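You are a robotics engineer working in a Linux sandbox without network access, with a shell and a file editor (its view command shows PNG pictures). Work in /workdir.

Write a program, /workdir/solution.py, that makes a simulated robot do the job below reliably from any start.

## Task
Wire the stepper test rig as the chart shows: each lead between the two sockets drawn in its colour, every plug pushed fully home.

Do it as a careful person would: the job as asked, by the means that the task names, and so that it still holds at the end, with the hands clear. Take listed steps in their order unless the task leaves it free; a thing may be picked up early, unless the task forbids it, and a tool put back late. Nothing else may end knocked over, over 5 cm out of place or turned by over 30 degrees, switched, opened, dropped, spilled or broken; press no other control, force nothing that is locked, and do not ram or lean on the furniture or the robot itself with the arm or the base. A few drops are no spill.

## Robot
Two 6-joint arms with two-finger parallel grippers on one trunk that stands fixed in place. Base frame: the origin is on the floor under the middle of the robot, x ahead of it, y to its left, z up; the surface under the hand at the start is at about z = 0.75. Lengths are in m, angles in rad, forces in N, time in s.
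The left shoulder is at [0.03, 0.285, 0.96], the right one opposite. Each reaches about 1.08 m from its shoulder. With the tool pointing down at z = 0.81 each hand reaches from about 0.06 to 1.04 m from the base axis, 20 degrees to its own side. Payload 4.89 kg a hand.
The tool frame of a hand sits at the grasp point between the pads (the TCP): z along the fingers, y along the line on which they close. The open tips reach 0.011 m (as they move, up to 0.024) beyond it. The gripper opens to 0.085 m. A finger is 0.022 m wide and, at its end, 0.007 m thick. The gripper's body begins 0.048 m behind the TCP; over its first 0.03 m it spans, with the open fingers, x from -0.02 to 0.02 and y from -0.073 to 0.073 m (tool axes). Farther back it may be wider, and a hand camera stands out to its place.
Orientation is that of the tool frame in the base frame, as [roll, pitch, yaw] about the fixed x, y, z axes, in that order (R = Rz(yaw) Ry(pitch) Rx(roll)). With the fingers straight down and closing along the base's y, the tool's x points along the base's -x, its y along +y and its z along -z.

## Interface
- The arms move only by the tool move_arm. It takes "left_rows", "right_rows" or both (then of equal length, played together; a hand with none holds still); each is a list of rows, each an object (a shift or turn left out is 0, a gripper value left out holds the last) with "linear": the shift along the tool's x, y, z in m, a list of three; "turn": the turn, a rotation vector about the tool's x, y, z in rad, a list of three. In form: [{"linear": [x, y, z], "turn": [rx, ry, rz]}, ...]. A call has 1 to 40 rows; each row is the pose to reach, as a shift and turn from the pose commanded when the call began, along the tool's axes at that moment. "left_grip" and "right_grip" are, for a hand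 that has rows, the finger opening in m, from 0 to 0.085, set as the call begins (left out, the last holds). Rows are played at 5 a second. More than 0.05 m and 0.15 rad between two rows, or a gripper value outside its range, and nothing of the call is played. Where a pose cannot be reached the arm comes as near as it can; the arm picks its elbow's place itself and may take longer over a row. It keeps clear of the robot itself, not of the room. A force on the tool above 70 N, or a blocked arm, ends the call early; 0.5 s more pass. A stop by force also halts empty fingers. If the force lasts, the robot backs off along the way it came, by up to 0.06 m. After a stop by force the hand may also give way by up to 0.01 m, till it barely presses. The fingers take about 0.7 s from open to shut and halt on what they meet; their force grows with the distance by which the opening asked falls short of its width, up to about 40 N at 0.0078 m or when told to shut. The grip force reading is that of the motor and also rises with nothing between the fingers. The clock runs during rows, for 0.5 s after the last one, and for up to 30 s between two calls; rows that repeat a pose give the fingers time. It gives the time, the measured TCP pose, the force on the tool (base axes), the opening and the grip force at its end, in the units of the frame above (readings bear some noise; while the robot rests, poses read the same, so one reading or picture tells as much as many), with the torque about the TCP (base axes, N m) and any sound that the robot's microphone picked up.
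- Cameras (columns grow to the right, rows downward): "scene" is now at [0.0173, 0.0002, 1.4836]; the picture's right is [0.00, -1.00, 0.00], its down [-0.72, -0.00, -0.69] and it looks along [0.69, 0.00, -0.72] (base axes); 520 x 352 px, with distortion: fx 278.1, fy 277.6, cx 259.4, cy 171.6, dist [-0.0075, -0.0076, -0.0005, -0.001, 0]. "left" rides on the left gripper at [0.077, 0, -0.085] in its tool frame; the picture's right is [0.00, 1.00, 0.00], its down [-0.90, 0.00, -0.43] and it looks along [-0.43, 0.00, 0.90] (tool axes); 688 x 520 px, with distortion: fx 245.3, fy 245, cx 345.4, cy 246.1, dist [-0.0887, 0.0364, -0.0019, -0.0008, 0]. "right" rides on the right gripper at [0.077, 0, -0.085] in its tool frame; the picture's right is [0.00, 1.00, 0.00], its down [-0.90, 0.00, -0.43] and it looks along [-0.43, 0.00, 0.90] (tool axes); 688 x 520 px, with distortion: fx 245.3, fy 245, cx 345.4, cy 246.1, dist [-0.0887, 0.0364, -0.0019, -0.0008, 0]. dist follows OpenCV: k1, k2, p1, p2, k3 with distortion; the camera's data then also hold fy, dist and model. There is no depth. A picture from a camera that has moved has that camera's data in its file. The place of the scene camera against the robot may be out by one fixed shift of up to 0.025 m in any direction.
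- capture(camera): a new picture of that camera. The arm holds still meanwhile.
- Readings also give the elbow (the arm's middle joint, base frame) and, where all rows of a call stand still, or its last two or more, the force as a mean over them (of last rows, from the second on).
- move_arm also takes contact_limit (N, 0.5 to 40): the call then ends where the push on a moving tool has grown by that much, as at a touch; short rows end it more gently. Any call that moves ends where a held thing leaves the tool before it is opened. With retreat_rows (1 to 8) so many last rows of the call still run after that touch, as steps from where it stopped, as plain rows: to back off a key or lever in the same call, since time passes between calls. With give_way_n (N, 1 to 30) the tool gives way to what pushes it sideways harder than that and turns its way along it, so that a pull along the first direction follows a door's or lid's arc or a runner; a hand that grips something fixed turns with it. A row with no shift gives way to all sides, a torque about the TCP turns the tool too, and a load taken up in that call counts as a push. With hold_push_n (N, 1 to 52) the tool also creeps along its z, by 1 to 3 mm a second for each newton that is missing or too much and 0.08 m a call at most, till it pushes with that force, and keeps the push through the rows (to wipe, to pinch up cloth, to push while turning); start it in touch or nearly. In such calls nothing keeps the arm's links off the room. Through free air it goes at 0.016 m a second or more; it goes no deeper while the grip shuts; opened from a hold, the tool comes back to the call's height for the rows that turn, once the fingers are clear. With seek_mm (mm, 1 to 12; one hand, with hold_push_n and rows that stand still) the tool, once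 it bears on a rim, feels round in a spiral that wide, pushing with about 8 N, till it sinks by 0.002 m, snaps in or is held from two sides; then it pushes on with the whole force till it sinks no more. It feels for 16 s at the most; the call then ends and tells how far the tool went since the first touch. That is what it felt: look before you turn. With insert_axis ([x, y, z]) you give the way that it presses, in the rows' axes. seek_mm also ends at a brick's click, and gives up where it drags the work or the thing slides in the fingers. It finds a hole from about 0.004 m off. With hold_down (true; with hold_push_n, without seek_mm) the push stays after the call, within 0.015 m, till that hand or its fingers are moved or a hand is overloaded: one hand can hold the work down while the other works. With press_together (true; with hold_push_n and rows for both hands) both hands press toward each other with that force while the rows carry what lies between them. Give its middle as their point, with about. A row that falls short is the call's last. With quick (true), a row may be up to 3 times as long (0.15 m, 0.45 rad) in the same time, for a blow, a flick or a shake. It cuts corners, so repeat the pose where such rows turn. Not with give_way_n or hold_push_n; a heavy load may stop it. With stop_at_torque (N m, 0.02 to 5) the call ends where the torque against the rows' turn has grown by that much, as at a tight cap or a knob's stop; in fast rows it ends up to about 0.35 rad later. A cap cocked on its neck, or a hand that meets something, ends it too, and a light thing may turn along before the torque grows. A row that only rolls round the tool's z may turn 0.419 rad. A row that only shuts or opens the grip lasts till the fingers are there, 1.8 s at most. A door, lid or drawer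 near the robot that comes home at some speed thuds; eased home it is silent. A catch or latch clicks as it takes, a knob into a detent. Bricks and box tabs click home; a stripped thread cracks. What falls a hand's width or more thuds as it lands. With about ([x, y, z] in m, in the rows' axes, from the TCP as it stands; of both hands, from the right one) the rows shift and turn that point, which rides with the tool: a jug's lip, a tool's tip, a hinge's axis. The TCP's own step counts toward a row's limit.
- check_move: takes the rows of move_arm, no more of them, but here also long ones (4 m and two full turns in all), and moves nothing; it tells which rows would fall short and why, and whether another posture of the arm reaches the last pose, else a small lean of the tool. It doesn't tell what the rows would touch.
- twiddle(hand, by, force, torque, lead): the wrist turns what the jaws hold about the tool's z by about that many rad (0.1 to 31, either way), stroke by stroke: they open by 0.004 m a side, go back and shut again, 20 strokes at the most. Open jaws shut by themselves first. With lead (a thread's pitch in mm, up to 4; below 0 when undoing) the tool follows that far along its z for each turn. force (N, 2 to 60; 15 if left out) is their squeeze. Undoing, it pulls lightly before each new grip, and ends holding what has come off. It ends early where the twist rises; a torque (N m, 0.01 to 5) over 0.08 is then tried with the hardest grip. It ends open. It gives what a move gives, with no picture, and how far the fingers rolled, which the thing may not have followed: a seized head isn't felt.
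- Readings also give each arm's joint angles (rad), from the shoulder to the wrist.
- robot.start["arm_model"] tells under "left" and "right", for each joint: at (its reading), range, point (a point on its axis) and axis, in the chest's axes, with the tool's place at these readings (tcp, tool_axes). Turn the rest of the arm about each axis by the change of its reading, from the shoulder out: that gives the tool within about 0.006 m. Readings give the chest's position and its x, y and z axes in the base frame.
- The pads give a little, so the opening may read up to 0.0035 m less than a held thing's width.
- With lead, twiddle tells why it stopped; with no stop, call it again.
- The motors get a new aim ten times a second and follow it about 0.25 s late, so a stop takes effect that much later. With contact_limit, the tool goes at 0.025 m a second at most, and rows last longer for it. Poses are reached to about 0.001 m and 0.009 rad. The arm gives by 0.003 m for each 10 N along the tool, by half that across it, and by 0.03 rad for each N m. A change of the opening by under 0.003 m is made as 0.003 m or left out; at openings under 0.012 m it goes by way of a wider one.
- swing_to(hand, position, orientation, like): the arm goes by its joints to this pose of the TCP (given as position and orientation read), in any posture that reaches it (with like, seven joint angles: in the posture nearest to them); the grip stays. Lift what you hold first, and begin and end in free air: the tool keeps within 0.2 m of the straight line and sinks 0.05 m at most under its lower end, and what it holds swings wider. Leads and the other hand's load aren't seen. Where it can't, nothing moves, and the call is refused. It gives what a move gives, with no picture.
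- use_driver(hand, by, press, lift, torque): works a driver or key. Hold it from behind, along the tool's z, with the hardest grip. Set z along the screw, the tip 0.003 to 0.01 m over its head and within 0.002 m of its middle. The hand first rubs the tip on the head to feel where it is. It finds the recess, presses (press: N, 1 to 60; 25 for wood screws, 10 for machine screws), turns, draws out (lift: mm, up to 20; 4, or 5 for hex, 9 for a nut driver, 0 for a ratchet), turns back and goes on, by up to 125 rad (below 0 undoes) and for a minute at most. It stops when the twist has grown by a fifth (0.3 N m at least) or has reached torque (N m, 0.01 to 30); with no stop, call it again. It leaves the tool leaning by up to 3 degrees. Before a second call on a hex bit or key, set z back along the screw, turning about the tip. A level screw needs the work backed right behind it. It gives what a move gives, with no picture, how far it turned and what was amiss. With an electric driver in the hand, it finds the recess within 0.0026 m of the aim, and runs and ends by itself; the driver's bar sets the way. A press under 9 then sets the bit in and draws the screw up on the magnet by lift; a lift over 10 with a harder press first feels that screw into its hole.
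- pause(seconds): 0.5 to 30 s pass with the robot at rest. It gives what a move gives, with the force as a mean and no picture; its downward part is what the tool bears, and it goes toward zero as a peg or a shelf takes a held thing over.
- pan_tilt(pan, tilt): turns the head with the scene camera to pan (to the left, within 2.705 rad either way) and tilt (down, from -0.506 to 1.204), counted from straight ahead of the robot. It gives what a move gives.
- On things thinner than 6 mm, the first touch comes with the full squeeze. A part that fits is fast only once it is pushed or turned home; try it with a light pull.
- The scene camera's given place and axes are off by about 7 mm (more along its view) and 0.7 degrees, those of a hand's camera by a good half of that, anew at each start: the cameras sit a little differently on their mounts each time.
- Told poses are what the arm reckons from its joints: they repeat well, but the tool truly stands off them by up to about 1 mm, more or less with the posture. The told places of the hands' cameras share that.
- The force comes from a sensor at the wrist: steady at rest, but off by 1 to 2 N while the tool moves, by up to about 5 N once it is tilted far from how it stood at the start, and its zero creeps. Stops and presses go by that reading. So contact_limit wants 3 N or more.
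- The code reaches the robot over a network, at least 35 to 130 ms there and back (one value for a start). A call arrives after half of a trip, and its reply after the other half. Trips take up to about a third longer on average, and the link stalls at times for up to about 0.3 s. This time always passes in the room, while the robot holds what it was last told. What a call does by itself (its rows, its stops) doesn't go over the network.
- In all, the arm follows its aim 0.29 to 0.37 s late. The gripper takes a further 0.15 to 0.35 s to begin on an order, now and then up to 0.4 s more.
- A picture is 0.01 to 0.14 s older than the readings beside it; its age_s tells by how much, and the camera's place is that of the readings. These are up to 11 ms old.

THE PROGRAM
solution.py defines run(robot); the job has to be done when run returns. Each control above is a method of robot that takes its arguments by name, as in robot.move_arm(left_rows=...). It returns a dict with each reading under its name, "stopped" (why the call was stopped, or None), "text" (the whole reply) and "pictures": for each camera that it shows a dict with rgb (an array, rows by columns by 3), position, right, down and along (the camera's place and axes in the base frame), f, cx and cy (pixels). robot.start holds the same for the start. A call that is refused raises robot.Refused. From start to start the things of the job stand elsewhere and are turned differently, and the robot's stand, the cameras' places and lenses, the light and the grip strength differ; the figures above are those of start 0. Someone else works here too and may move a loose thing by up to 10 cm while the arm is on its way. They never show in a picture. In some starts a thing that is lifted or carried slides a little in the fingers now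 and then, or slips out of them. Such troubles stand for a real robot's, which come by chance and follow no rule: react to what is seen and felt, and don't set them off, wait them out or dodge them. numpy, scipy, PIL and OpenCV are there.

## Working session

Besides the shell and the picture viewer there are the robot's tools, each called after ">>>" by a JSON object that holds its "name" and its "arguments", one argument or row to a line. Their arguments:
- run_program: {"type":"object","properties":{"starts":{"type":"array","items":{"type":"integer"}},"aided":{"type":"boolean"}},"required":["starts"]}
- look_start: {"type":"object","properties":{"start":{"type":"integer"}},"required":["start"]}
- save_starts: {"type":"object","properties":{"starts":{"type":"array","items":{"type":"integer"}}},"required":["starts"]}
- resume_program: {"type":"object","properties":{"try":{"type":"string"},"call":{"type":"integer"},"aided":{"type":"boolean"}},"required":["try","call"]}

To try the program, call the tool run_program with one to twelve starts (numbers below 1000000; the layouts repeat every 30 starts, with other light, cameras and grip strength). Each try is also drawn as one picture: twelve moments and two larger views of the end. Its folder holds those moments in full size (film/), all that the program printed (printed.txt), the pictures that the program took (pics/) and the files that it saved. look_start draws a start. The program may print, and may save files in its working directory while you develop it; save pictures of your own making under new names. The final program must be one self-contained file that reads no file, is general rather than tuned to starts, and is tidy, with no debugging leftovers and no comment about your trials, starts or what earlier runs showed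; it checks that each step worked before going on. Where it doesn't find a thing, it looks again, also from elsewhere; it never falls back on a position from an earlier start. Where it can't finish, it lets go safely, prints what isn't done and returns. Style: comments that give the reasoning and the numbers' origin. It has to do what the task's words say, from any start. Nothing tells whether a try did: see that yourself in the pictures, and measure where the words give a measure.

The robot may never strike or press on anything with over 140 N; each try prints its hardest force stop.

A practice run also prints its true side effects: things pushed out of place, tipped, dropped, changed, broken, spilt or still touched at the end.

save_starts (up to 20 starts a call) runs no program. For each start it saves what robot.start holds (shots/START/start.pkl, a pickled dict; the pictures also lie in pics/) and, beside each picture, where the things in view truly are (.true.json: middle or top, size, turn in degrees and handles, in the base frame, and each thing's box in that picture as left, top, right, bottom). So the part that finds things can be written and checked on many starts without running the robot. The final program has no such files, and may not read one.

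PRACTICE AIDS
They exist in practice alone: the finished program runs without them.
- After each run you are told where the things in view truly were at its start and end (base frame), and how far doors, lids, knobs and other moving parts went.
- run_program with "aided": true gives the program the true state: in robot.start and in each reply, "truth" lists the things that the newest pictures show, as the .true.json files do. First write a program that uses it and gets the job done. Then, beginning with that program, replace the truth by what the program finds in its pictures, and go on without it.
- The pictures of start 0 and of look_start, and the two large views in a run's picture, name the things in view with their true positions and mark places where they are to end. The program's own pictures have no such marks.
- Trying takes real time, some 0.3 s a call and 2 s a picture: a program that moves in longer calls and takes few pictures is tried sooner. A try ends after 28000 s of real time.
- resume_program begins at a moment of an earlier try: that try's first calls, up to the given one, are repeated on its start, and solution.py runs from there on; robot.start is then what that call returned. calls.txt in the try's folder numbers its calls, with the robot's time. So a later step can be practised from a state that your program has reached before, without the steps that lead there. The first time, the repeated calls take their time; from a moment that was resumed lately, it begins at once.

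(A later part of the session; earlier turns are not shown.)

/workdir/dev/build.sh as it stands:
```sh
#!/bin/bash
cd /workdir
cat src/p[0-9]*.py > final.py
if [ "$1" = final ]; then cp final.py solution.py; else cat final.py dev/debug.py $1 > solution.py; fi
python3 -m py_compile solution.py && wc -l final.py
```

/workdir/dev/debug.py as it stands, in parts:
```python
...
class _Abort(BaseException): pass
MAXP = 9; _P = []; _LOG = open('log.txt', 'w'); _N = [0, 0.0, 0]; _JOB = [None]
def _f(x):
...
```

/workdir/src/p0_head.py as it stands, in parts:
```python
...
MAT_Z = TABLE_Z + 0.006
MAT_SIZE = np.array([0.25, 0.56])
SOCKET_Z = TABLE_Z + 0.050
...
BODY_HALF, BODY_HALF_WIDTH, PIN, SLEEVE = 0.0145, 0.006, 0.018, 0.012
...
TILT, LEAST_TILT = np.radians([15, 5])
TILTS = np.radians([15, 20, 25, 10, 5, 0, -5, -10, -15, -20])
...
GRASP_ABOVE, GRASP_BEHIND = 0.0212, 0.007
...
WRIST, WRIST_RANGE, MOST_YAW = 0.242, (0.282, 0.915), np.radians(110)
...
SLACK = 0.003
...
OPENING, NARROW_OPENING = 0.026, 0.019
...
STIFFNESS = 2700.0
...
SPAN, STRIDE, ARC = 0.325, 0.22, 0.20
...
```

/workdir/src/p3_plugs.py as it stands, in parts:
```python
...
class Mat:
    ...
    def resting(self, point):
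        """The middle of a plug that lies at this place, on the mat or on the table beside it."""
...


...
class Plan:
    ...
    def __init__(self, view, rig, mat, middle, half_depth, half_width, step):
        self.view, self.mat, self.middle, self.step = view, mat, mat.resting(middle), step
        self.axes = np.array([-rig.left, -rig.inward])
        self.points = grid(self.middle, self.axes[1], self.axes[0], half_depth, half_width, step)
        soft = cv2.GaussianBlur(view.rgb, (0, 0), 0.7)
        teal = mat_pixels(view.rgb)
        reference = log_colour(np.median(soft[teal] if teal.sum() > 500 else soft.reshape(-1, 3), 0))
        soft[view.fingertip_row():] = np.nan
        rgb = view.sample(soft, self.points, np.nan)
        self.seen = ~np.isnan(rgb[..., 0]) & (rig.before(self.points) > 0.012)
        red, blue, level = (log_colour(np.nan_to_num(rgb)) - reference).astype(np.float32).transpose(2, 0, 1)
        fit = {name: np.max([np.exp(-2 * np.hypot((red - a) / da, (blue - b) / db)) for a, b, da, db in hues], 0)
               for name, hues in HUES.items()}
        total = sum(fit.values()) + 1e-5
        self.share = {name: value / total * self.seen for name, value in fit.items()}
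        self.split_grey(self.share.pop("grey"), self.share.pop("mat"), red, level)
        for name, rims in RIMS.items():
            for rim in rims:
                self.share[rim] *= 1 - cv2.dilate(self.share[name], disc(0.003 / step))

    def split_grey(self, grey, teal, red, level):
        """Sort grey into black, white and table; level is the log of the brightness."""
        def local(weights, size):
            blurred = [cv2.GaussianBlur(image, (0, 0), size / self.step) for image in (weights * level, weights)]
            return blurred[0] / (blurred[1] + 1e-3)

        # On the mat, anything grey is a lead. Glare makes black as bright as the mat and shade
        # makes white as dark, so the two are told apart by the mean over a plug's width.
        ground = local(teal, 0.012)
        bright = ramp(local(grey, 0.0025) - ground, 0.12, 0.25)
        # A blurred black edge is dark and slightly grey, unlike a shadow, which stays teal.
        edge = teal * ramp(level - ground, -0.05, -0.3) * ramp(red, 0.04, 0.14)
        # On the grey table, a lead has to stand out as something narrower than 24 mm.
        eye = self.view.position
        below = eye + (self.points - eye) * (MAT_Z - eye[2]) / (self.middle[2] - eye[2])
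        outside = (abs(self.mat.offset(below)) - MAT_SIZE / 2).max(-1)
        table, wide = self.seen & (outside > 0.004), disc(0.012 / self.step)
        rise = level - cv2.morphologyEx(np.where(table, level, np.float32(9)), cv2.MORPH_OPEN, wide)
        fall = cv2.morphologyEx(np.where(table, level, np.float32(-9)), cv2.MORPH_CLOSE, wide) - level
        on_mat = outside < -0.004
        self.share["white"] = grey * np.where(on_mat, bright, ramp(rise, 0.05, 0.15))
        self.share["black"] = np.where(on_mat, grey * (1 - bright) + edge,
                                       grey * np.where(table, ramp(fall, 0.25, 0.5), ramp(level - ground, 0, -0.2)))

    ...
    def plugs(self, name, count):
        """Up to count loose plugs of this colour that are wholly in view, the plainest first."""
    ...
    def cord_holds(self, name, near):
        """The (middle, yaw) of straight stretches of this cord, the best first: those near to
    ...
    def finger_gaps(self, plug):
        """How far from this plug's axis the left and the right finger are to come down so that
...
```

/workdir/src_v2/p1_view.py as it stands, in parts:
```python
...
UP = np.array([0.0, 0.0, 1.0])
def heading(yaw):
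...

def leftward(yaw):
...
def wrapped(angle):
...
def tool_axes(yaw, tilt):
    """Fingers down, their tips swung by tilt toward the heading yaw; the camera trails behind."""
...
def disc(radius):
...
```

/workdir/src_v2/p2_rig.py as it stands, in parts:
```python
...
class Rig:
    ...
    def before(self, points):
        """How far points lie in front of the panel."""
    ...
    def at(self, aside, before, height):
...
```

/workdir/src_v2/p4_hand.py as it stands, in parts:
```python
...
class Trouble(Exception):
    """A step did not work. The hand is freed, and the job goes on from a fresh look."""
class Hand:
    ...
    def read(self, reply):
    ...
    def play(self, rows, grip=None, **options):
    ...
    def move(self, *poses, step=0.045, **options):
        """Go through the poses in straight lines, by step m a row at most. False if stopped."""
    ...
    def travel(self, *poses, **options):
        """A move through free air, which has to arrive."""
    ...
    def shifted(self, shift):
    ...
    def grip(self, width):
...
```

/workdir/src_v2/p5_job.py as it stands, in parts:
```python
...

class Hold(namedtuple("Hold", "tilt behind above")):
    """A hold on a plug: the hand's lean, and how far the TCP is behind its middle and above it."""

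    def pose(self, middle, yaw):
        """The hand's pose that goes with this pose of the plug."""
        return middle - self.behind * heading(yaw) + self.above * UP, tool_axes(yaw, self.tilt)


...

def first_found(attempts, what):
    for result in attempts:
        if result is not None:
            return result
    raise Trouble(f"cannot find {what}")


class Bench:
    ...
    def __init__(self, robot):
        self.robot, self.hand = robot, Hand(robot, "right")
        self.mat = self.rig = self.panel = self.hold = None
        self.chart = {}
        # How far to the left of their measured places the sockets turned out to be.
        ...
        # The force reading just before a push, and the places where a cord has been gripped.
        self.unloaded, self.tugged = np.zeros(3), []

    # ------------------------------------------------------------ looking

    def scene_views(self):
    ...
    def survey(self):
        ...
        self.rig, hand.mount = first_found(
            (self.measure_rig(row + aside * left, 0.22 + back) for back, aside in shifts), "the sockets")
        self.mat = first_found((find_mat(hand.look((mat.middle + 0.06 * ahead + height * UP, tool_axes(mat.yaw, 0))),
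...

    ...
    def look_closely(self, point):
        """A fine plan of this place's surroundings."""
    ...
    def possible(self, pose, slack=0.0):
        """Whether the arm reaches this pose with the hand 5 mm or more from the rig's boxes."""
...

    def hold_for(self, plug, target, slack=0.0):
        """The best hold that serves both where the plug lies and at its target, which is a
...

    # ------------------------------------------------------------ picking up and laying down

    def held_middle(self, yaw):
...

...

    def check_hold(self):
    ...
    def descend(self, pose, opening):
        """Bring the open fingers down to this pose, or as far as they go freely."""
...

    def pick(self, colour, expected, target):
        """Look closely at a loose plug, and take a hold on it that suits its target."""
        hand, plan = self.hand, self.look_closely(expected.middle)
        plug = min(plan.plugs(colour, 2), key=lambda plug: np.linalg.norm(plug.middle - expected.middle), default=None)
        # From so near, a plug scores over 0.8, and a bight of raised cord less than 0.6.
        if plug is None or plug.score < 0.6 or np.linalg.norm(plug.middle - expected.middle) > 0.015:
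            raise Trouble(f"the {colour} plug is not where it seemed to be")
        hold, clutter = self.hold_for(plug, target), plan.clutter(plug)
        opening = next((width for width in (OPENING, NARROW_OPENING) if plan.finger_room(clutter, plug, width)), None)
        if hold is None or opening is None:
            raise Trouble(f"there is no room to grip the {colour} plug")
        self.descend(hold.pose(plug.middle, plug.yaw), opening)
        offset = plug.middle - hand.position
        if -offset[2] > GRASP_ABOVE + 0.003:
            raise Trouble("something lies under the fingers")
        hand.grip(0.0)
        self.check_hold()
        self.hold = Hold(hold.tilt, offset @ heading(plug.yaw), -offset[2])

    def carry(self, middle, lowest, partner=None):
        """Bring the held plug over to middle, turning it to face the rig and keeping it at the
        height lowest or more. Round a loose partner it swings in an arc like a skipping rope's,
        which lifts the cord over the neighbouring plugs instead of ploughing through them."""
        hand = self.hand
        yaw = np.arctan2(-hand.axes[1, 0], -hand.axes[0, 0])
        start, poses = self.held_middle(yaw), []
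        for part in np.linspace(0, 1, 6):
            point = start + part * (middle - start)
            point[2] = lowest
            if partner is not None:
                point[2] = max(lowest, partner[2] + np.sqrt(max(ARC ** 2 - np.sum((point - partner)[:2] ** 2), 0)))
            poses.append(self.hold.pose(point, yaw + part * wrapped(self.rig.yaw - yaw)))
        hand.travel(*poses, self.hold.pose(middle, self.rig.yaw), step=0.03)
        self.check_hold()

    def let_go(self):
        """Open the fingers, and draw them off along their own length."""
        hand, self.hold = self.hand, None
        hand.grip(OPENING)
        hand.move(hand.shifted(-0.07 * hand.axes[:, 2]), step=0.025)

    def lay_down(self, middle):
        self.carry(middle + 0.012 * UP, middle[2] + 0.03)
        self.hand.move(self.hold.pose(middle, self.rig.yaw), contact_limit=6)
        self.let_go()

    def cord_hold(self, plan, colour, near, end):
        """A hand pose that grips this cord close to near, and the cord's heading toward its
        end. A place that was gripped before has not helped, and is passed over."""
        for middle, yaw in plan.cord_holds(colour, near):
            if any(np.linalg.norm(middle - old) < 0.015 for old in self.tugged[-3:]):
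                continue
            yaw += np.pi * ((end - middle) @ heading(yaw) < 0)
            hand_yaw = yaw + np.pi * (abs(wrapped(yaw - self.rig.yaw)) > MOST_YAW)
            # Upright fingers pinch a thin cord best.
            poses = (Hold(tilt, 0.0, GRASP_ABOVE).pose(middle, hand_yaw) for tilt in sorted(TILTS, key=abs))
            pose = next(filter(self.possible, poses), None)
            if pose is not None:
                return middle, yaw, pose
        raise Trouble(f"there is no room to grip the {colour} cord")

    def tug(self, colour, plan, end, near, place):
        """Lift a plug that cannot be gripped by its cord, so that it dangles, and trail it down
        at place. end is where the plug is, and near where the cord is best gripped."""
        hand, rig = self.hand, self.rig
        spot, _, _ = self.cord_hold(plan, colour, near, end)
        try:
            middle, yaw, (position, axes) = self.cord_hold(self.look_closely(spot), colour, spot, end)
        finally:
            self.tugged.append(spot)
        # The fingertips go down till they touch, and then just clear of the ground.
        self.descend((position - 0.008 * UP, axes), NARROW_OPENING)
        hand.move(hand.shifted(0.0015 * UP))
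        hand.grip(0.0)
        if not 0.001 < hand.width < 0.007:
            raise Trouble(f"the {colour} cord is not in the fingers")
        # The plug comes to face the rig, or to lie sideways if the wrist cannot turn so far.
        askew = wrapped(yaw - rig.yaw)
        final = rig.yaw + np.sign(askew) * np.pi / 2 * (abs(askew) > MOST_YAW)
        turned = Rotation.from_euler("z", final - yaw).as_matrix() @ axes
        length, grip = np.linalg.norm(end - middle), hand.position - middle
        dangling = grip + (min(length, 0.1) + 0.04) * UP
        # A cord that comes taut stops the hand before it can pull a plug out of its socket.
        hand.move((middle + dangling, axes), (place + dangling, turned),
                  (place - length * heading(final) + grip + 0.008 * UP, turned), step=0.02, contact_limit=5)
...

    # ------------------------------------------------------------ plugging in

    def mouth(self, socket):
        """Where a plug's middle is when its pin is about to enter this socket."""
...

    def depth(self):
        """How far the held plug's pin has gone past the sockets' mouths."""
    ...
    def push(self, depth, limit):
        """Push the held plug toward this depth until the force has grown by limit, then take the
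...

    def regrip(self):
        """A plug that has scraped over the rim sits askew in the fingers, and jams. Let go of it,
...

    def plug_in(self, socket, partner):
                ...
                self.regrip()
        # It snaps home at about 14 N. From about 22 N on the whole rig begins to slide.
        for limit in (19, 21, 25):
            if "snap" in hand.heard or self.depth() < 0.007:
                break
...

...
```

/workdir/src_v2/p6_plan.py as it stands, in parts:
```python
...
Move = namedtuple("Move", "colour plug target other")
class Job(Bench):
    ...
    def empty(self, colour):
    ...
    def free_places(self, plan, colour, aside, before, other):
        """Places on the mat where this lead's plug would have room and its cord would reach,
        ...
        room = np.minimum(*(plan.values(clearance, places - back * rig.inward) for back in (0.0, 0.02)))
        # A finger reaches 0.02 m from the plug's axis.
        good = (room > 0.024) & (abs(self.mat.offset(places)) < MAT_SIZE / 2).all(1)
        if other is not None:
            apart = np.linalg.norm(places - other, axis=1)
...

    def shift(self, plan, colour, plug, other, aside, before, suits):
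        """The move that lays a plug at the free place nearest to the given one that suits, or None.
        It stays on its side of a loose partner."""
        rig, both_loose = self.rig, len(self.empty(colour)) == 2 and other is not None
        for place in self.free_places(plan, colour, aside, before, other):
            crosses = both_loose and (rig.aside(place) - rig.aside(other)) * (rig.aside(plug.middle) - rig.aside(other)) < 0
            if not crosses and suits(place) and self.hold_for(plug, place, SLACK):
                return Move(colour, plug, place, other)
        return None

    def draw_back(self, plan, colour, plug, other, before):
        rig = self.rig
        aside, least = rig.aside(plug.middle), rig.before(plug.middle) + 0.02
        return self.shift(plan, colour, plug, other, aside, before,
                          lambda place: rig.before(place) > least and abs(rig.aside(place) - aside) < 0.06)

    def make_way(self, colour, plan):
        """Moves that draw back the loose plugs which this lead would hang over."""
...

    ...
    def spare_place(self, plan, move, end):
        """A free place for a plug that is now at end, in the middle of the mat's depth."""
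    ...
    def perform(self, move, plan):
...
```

View /workdir/v/a.png

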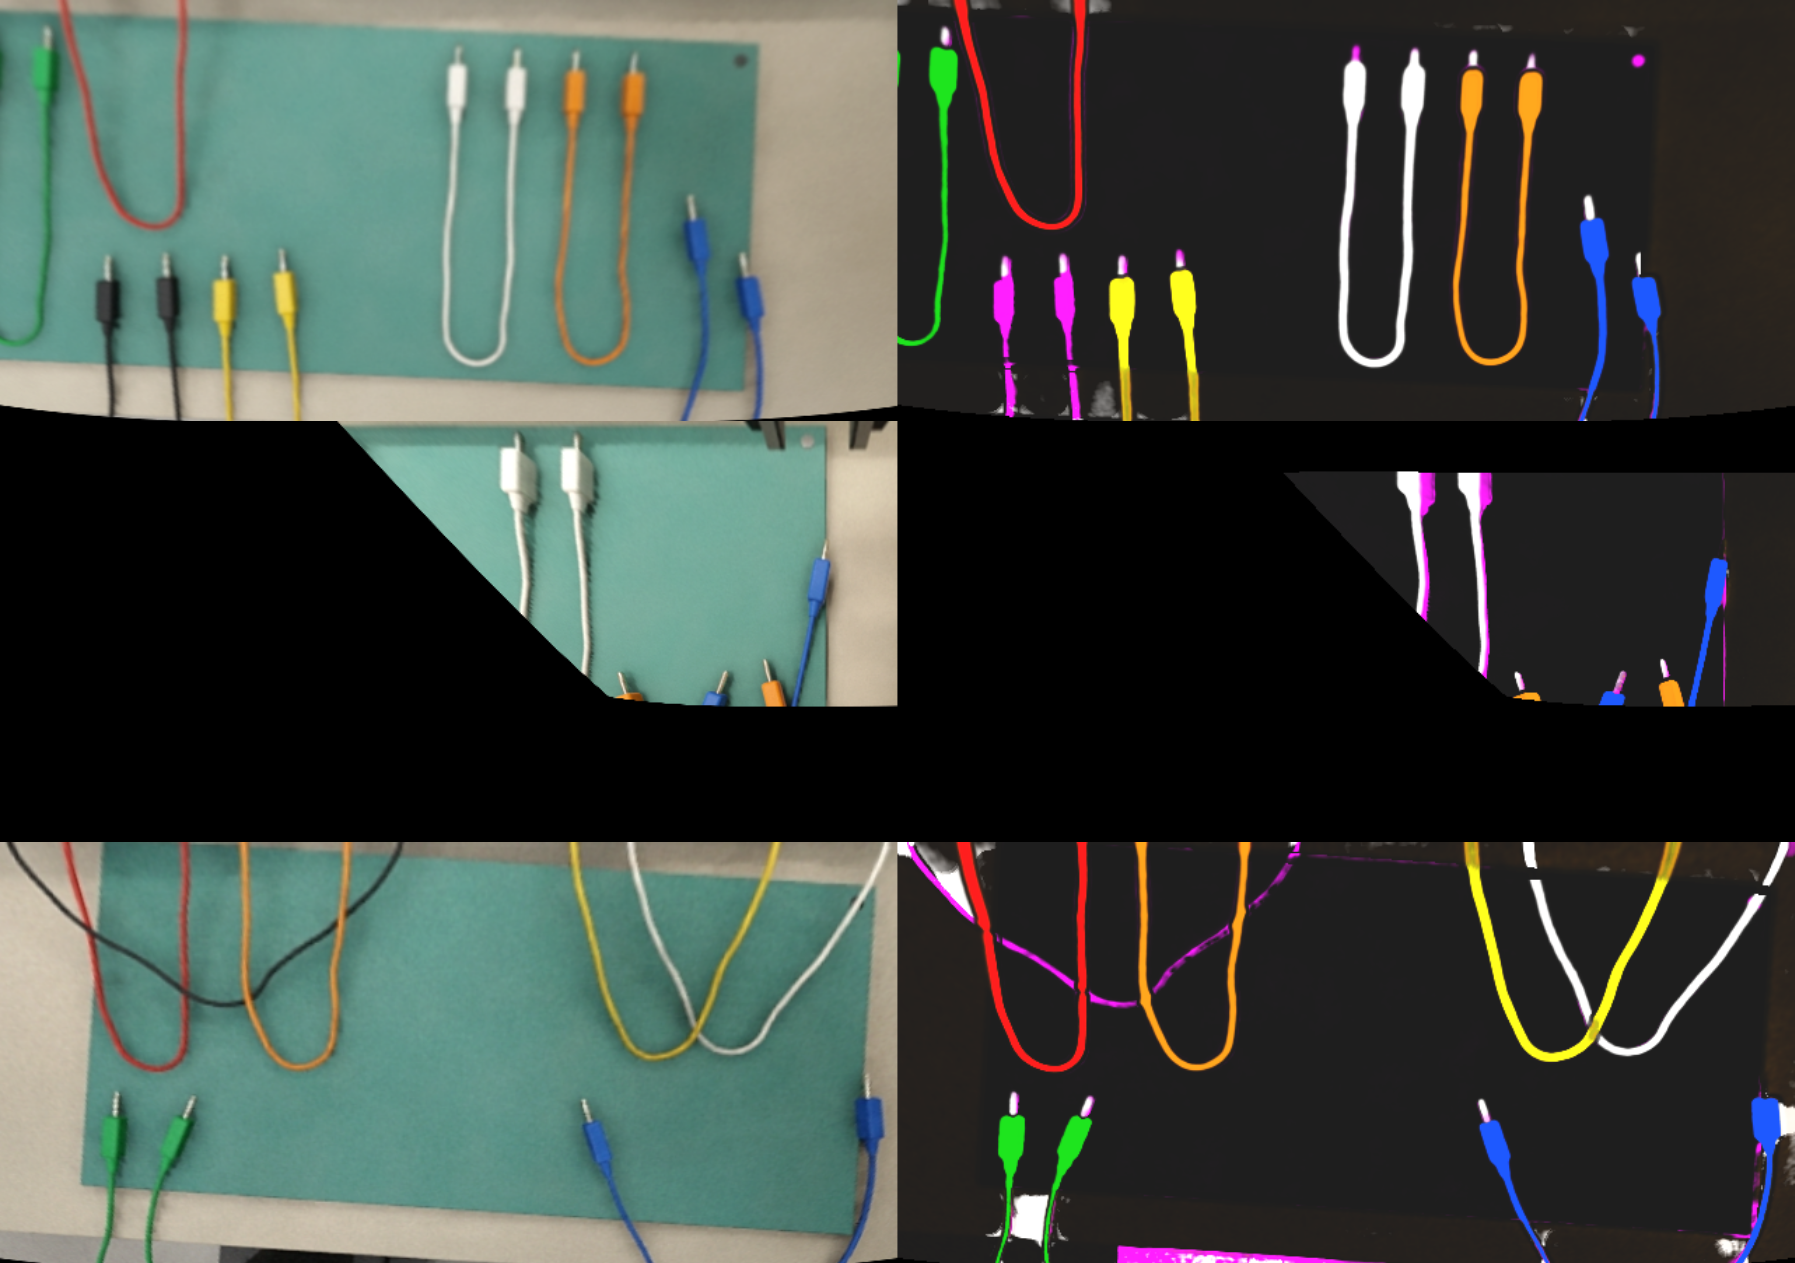

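```bash
cd /workdir; cat > dev/ed.py <<'E'
def sub(f,a,b):
    f='src/'+f; s=open(f).read(); assert s.count(a)==1,(f,a,s.count(a)); open(f,'w').write(s.replace(a,b))
def between(f,a,z,b):
    f='src/'+f; s=open(f).read(); assert s.count(a)==1,(f,a,s.count(a)); i=s.index(a); j=s.index(z,i+1) if z else len(s); open(f,'w').write(s[:i]+b+s[j:])
E
python3 - <<'E'
exec(open('dev/ed.py').read())
p='p3_plugs.py'
sub(p,'''            for rim in rims:
                self.share[rim] *= 1 - cv2.dilate(self.share[name], disc(0.003 / step))
''','''            beside = cv2.dilate((self.share[name] > 0.6).astype(np.uint8), disc(0.003 / step)) > 0
            for rim in rims:
                self.share[rim][beside] = 0
''')
sub(p,'''        rise = level - cv2.morphologyEx(np.where(table, level, np.float32(9)), cv2.MORPH_OPEN, wide)
''','''        rise = level - np.maximum(cv2.morphologyEx(np.where(table, level, np.float32(9)), cv2.MORPH_OPEN, wide),
                                  local(grey * table, 0.015))
''')
j='p5_job.py'
between(j,'class Hold(','def first_found','''class Hold(namedtuple("Hold", "tilt behind above turn", defaults=[0.0])):
    """A hold on a plug: the hand's lean, how far the TCP is behind its middle and above it, and
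    how far the hand is to be turned from the rig's heading when it puts the plug down."""

    def pose(self, middle, yaw):
        """The hand's pose with this yaw when the plug's middle is here."""
        return middle - self.behind * heading(yaw) + self.above * UP, tool_axes(yaw, self.tilt)


# Beyond the usual leans the TCP shifts, so that the pads still meet the middle of the body.
HOLDS = [Hold(tilt, GRASP_BEHIND + GRASP_ABOVE * (np.tan(tilt) - np.tan(np.clip(tilt, 0, TILT))), GRASP_ABOVE)
         for tilt in TILTS]


''')
sub(j,'''        self.unloaded, self.tugged = np.zeros(3), []
''','''        self.unloaded, self.tugged = np.zeros(3), []
        # Whether the held plug lay among other cords, which it might have picked up with it.
        self.entangled = False
''')
sub(j,'0.22 + back) for back, aside in shifts), "the sockets")','0.25 + back) for back, aside in shifts), "the sockets")')
between(j,'    def hold_for(','    # ------------------------------------------------------------ picking','''    def wrist_turns(self, yaw):
        """For a plug or cord that points this way: the hand's yaw when it grips, and its turn from
        the rig's heading when it lets go. What points backward is gripped the wrong way round,
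        and is then brought as near to facing the rig as the wrist allows."""
        askew = wrapped(yaw - self.rig.yaw)
        return (yaw, 0.0) if abs(askew) <= MOST_YAW else (yaw + np.pi, -np.sign(askew) * MOST_YAW)

    def hold_for(self, plug, target, slack=0.0):
        """The best hold that serves both where the plug lies and at its target, which is a
        socket's number or a place on the mat. None if there is none."""
        rig, to_socket = self.rig, isinstance(target, int)
        goal = rig.sockets[target] - BODY_HALF * rig.inward if to_socket else target
        yaw, turn = self.wrist_turns(plug.yaw)
        holds = (hold._replace(turn=turn) for hold in HOLDS if not to_socket or (hold.tilt >= LEAST_TILT and not turn))
        return next((hold for hold in holds if self.possible(hold.pose(plug.middle, yaw), slack)
                     and (self.hand.reaches if to_socket else self.possible)(hold.pose(goal, rig.yaw + turn))), None)

''')
between(j,'    def pick(','    def let_go(','''    def pick(self, colour, expected, target):
        """Look closely at a loose plug, and take a hold on it that suits its target."""
        hand, plan = self.hand, self.look_closely(expected.middle)
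        plug = min(plan.plugs(colour, 2), key=lambda plug: np.linalg.norm(plug.middle - expected.middle), default=None)
        # From so near, a plug scores over 0.8, and a bight of raised cord less than 0.6.
        if plug is None or plug.score < 0.6 or np.linalg.norm(plug.middle - expected.middle) > 0.015:
            raise Trouble(f"the {colour} plug is not where it seemed to be")
        hold, (yaw, _) = self.hold_for(plug, target), self.wrist_turns(plug.yaw)
        if hold is None:
            raise Trouble(f"the hand cannot get at the {colour} plug")
        # The fingers come down off centre if need be, and centre the plug as they close.
        (left, right), clear = plan.finger_gaps(plug)
        self.descend(hold.pose(plug.middle + (left - right) / 2 * leftward(plug.yaw), yaw), left + right)
        offset = plug.middle - hand.position
        # A fingertip that stands on a cord still has half of the plug's height to grip.
        if -offset[2] > GRASP_ABOVE + 0.0045:
            raise Trouble("something lies under the fingers")
        hand.grip(0.0)
        self.check_hold()
        self.hold, self.entangled = hold._replace(behind=offset @ heading(yaw), above=-offset[2]), not clear

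    def carry(self, middle, lowest, partner=None):
        """Bring the held plug over to middle, turning it toward the rig and keeping it at the
        height lowest or more. Round a loose partner it swings in an arc like a skipping rope's,
        which lifts the cord over the neighbouring plugs instead of ploughing through them."""
        hand, rig = self.hand, self.rig
        yaw, final = rig.yaw + wrapped(np.arctan2(-hand.axes[1, 0], -hand.axes[0, 0]) - rig.yaw), rig.yaw + self.hold.turn
        start, poses = self.held_middle(yaw), []
        for part in np.linspace(0, 1, 6):
            point = start + part * (middle - start)
            point[2] = lowest
            if partner is not None:
                point[2] = max(lowest, partner[2] + np.sqrt(max(ARC ** 2 - np.sum((point - partner)[:2] ** 2), 0)))
            poses.append(self.hold.pose(point, yaw + part * (final - yaw)))
        # A cord that was caught and comes taut stops the hand before it can unplug anything.
        hand.travel(*poses, self.hold.pose(middle, final), step=0.03, **{"contact_limit": 6} if self.entangled else {})
        self.check_hold()

''')
sub(j,'self.hand.move(self.hold.pose(middle, self.rig.yaw), contact_limit=6)','self.hand.move(self.hold.pose(middle, self.rig.yaw + self.hold.turn), contact_limit=6)')
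between(j,'    def cord_hold(','    # ------------------------------------------------------------ plugging in','''    def cord_hold(self, plan, colour, near, end):
        """A point of this cord close to near, its heading there toward its end, and the hold for
        it. A place that was gripped before has not helped, and is passed over."""
        # Upright fingers pinch a thin cord best.
        holds = [Hold(tilt, 0.0, GRASP_ABOVE) for tilt in sorted(TILTS, key=abs)]
        for middle, yaw in plan.cord_holds(colour, near):
            if all(np.linalg.norm(middle - old) > 0.015 for old in self.tugged[-3:]):
                yaw += np.pi * ((end - middle) @ heading(yaw) < 0)
                for hold in holds:
                    if self.possible(hold.pose(middle, self.wrist_turns(yaw)[0]), SLACK):
                        return middle, yaw, hold
        raise Trouble(f"the hand cannot get at the {colour} cord")

    def tug(self, colour, plan, end, near, place):
        """Lift a plug that cannot be gripped by its cord, so that it dangles, and trail it down
        at place. end is where the plug is, and near where the cord is best gripped."""
        hand = self.hand
        spot, _, _ = self.cord_hold(plan, colour, near, end)
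        try:
            middle, yaw, hold = self.cord_hold(self.look_closely(spot), colour, spot, end)
        finally:
            self.tugged.append(spot)
        first, turn = self.wrist_turns(yaw)
        # The fingertips go down till they touch, and then just clear of the ground.
        self.descend(hold.pose(middle - 0.008 * UP, first), NARROW_OPENING)
        hand.move(hand.shifted(0.0015 * UP))
        hand.grip(0.0)
        # The pads give so much that the 4 mm cord can read under 1 mm; two cords read 7 mm or more.
        if not 0.0004 < hand.width < 0.007:
            raise Trouble(f"the {colour} cord is not in the fingers")
        final, length = self.rig.yaw + turn, min(np.linalg.norm(end - middle), 0.1)
        dangling, trailed = (length + 0.04) * UP, place - length * heading(final + yaw - first) + 0.008 * UP
        # A cord that comes taut stops the hand before it can pull a plug out of its socket.
        hand.move(hold.pose(middle + dangling, first), hold.pose(place + dangling, self.rig.yaw),
                  hold.pose(trailed, final), step=0.02, contact_limit=5)
        self.let_go()

''')
between(j,'    def regrip(','        # It snaps home at about 14 N','''    def level(self):
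        """Bring the hand to the height at which it holds a plug that is in its socket."""
        self.hand.move(self.hand.shifted((SOCKET_Z + self.hold.above - self.hand.position[2]) * UP))

    def regrip(self):
        """A plug that has scraped over the rim sits askew in the fingers, and jams. Let go of it,
        so that the socket straightens it, and take it again with the hand right in line."""
        hand, rig = self.hand, self.rig
        hand.grip(NARROW_OPENING)
        self.hold = self.hold._replace(above=GRASP_ABOVE)
        self.level()
        hand.grip(0.0)
        self.check_hold()
        # Across its length the hand is twice as stiff.
        hand.move(hand.shifted((hand.force - self.unloaded) @ rig.left / (2 * STIFFNESS) * rig.left))

    def enter(self):
        """Push the pin about half way into the socket before it. False if it finds no way in."""
        hand = self.hand
        # In line, the pin slides in with 4 to 8 N; more than that means it has met the rim.
        self.push(0.011, 9)
        rim = self.depth()
        if rim > 0.007:
            return True
        hand.play([{"linear": [0.0, 0.0, 0.0]}] * 2, hold_push_n=11, seek_mm=5,
                  insert_axis=(self.rig.inward @ hand.axes).tolist())
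        # The socket bears the plug by itself only once 8 mm of the pin are in it.
        if self.depth() < rim + 0.008:
            self.level()
            self.push(rim + 0.013, 12)
        if self.depth() < rim + 0.008:
            return False
        self.regrip()
        return True

    def plug_in(self, socket, partner):
        hand, rig = self.hand, self.rig
        # The cord's drag makes the pin droop by about half a millimetre.
        aim = self.mouth(socket) + 0.0006 * UP
        # The plug passes over those already home, and comes down 12 mm short of the panel.
        self.carry(aim - 0.012 * rig.inward, SOCKET_Z + 0.035, partner)
        # A long move ends up to 1 mm off; two short ones take that out.
        for short in (0.008, 0.004):
            hand.travel(self.hold.pose(aim - short * rig.inward, rig.yaw))
        self.unloaded = hand.force
        hand.heard.clear()
        entered = self.enter()
''')
sub(j,'''            if "snap" in hand.heard or self.depth() < 0.007:''','''            if "snap" in hand.heard or not entered:''')
q='p6_plan.py'
sub(q,'''        # A finger reaches 0.02 m from the plug's axis.
        good = (room > 0.024) & (abs(self.mat.offset(places)) < MAT_SIZE / 2).all(1)
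''','''        # A finger reaches 0.024 m from the plug's axis, and all of the body is to lie on the mat.
        good = (room > 0.024) & (abs(self.mat.offset(places)) < MAT_SIZE / 2 - 0.008).all(1)
''')
between(q,'    def shift(','    def make_way(','''    def shift(self, plan, colour, plug, other, aside, before, suits):
        """The move that lays a plug at the free place nearest to the given one that suits, or None.
        It stays on its own side of a loose partner, with room for a finger between the two."""
        rig, places = self.rig, self.free_places(plan, colour, aside, before, other)
        if len(self.empty(colour)) == 2 and other is not None:
            places = places[(places - other) @ rig.left * np.sign((plug.middle - other) @ rig.left) > 0.032]
        return next((Move(colour, plug, place, other) for place in places
                     if suits(place) and self.hold_for(plug, place, SLACK)), None)

    def draw_back(self, plan, colour, plug, other, before):
        """The move that takes a plug farther from the panel, within its lane across the mat."""
        rig, now = self.rig, self.rig.before(plug.middle)
        aside = rig.aside(plug.middle - (before - now) * self.mat.axes[0])
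        return self.shift(plan, colour, plug, other, aside, before,
                          lambda place: rig.before(place) > now + 0.02 and abs(rig.aside(place) - aside) < 0.025)

''')
E
grep -n "clutter\|finger_room" src/*.py; dev/build.sh; python3 dev/t13.py 012_start41:30:white 012_start41:26:white 012_start41:70:orange 012_start31:10:red 012_start43:66:blue
```

```text
src/p3_plugs.py:244:        clutter = (sum(self.share.values()) > 0.6) & (own == 0)
src/p3_plugs.py:251:            return self.values(clutter, ground).mean() < 0.02
1285 final.py
012_start41:30:white orange [u-90 d107]-0 [u-86 d195] [u-131 d108] tilt 15 0.9s
012_start41:26:white orange [u-90 d107]-0 [u-86 d195] [u-132 d108] tilt 15 0.8s
012_start41:70:orange orange [u-89 d218]7 3 [u-116 d218] tilt 15 1.4s
012_start31:10:red black [u202 d78]0 [u201 d163] [u159 d78] tilt 15 0.5s
012_start43:66:blue blue [u-300 d237]9 10 [u-106 d254] tilt 10 0.8s
```

```bash
cd /workdir; python3 - <<'E'
exec(open('dev/ed.py').read())
q='p6_plan.py'
between(q,'    def spare_place(','    def perform(','''    def spare_place(self, plan, move, end):
        """A free place for a plug that is now at end, in the middle of the mat's depth and within
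        reach of the hand as it is held."""
        rig, hold = self.rig, self.hold or HOLDS[0]
        places = [*self.free_places(plan, move.colour, rig.aside(end), 0.18, move.other),
                  *(self.mat.resting(rig.at(part * rig.aside(end), 0.15, MAT_Z)) for part in (1.0, 0.7, 0.4))]
        return first_found((place for place in places if self.possible(hold.pose(place, rig.yaw), SLACK)),
                           "a place to lay the plug")

''')
E
sed -i 's/^MAXP = 9/MAXP = 25/' dev/debug.py; dev/build.sh
```

```text
1289 final.py
```

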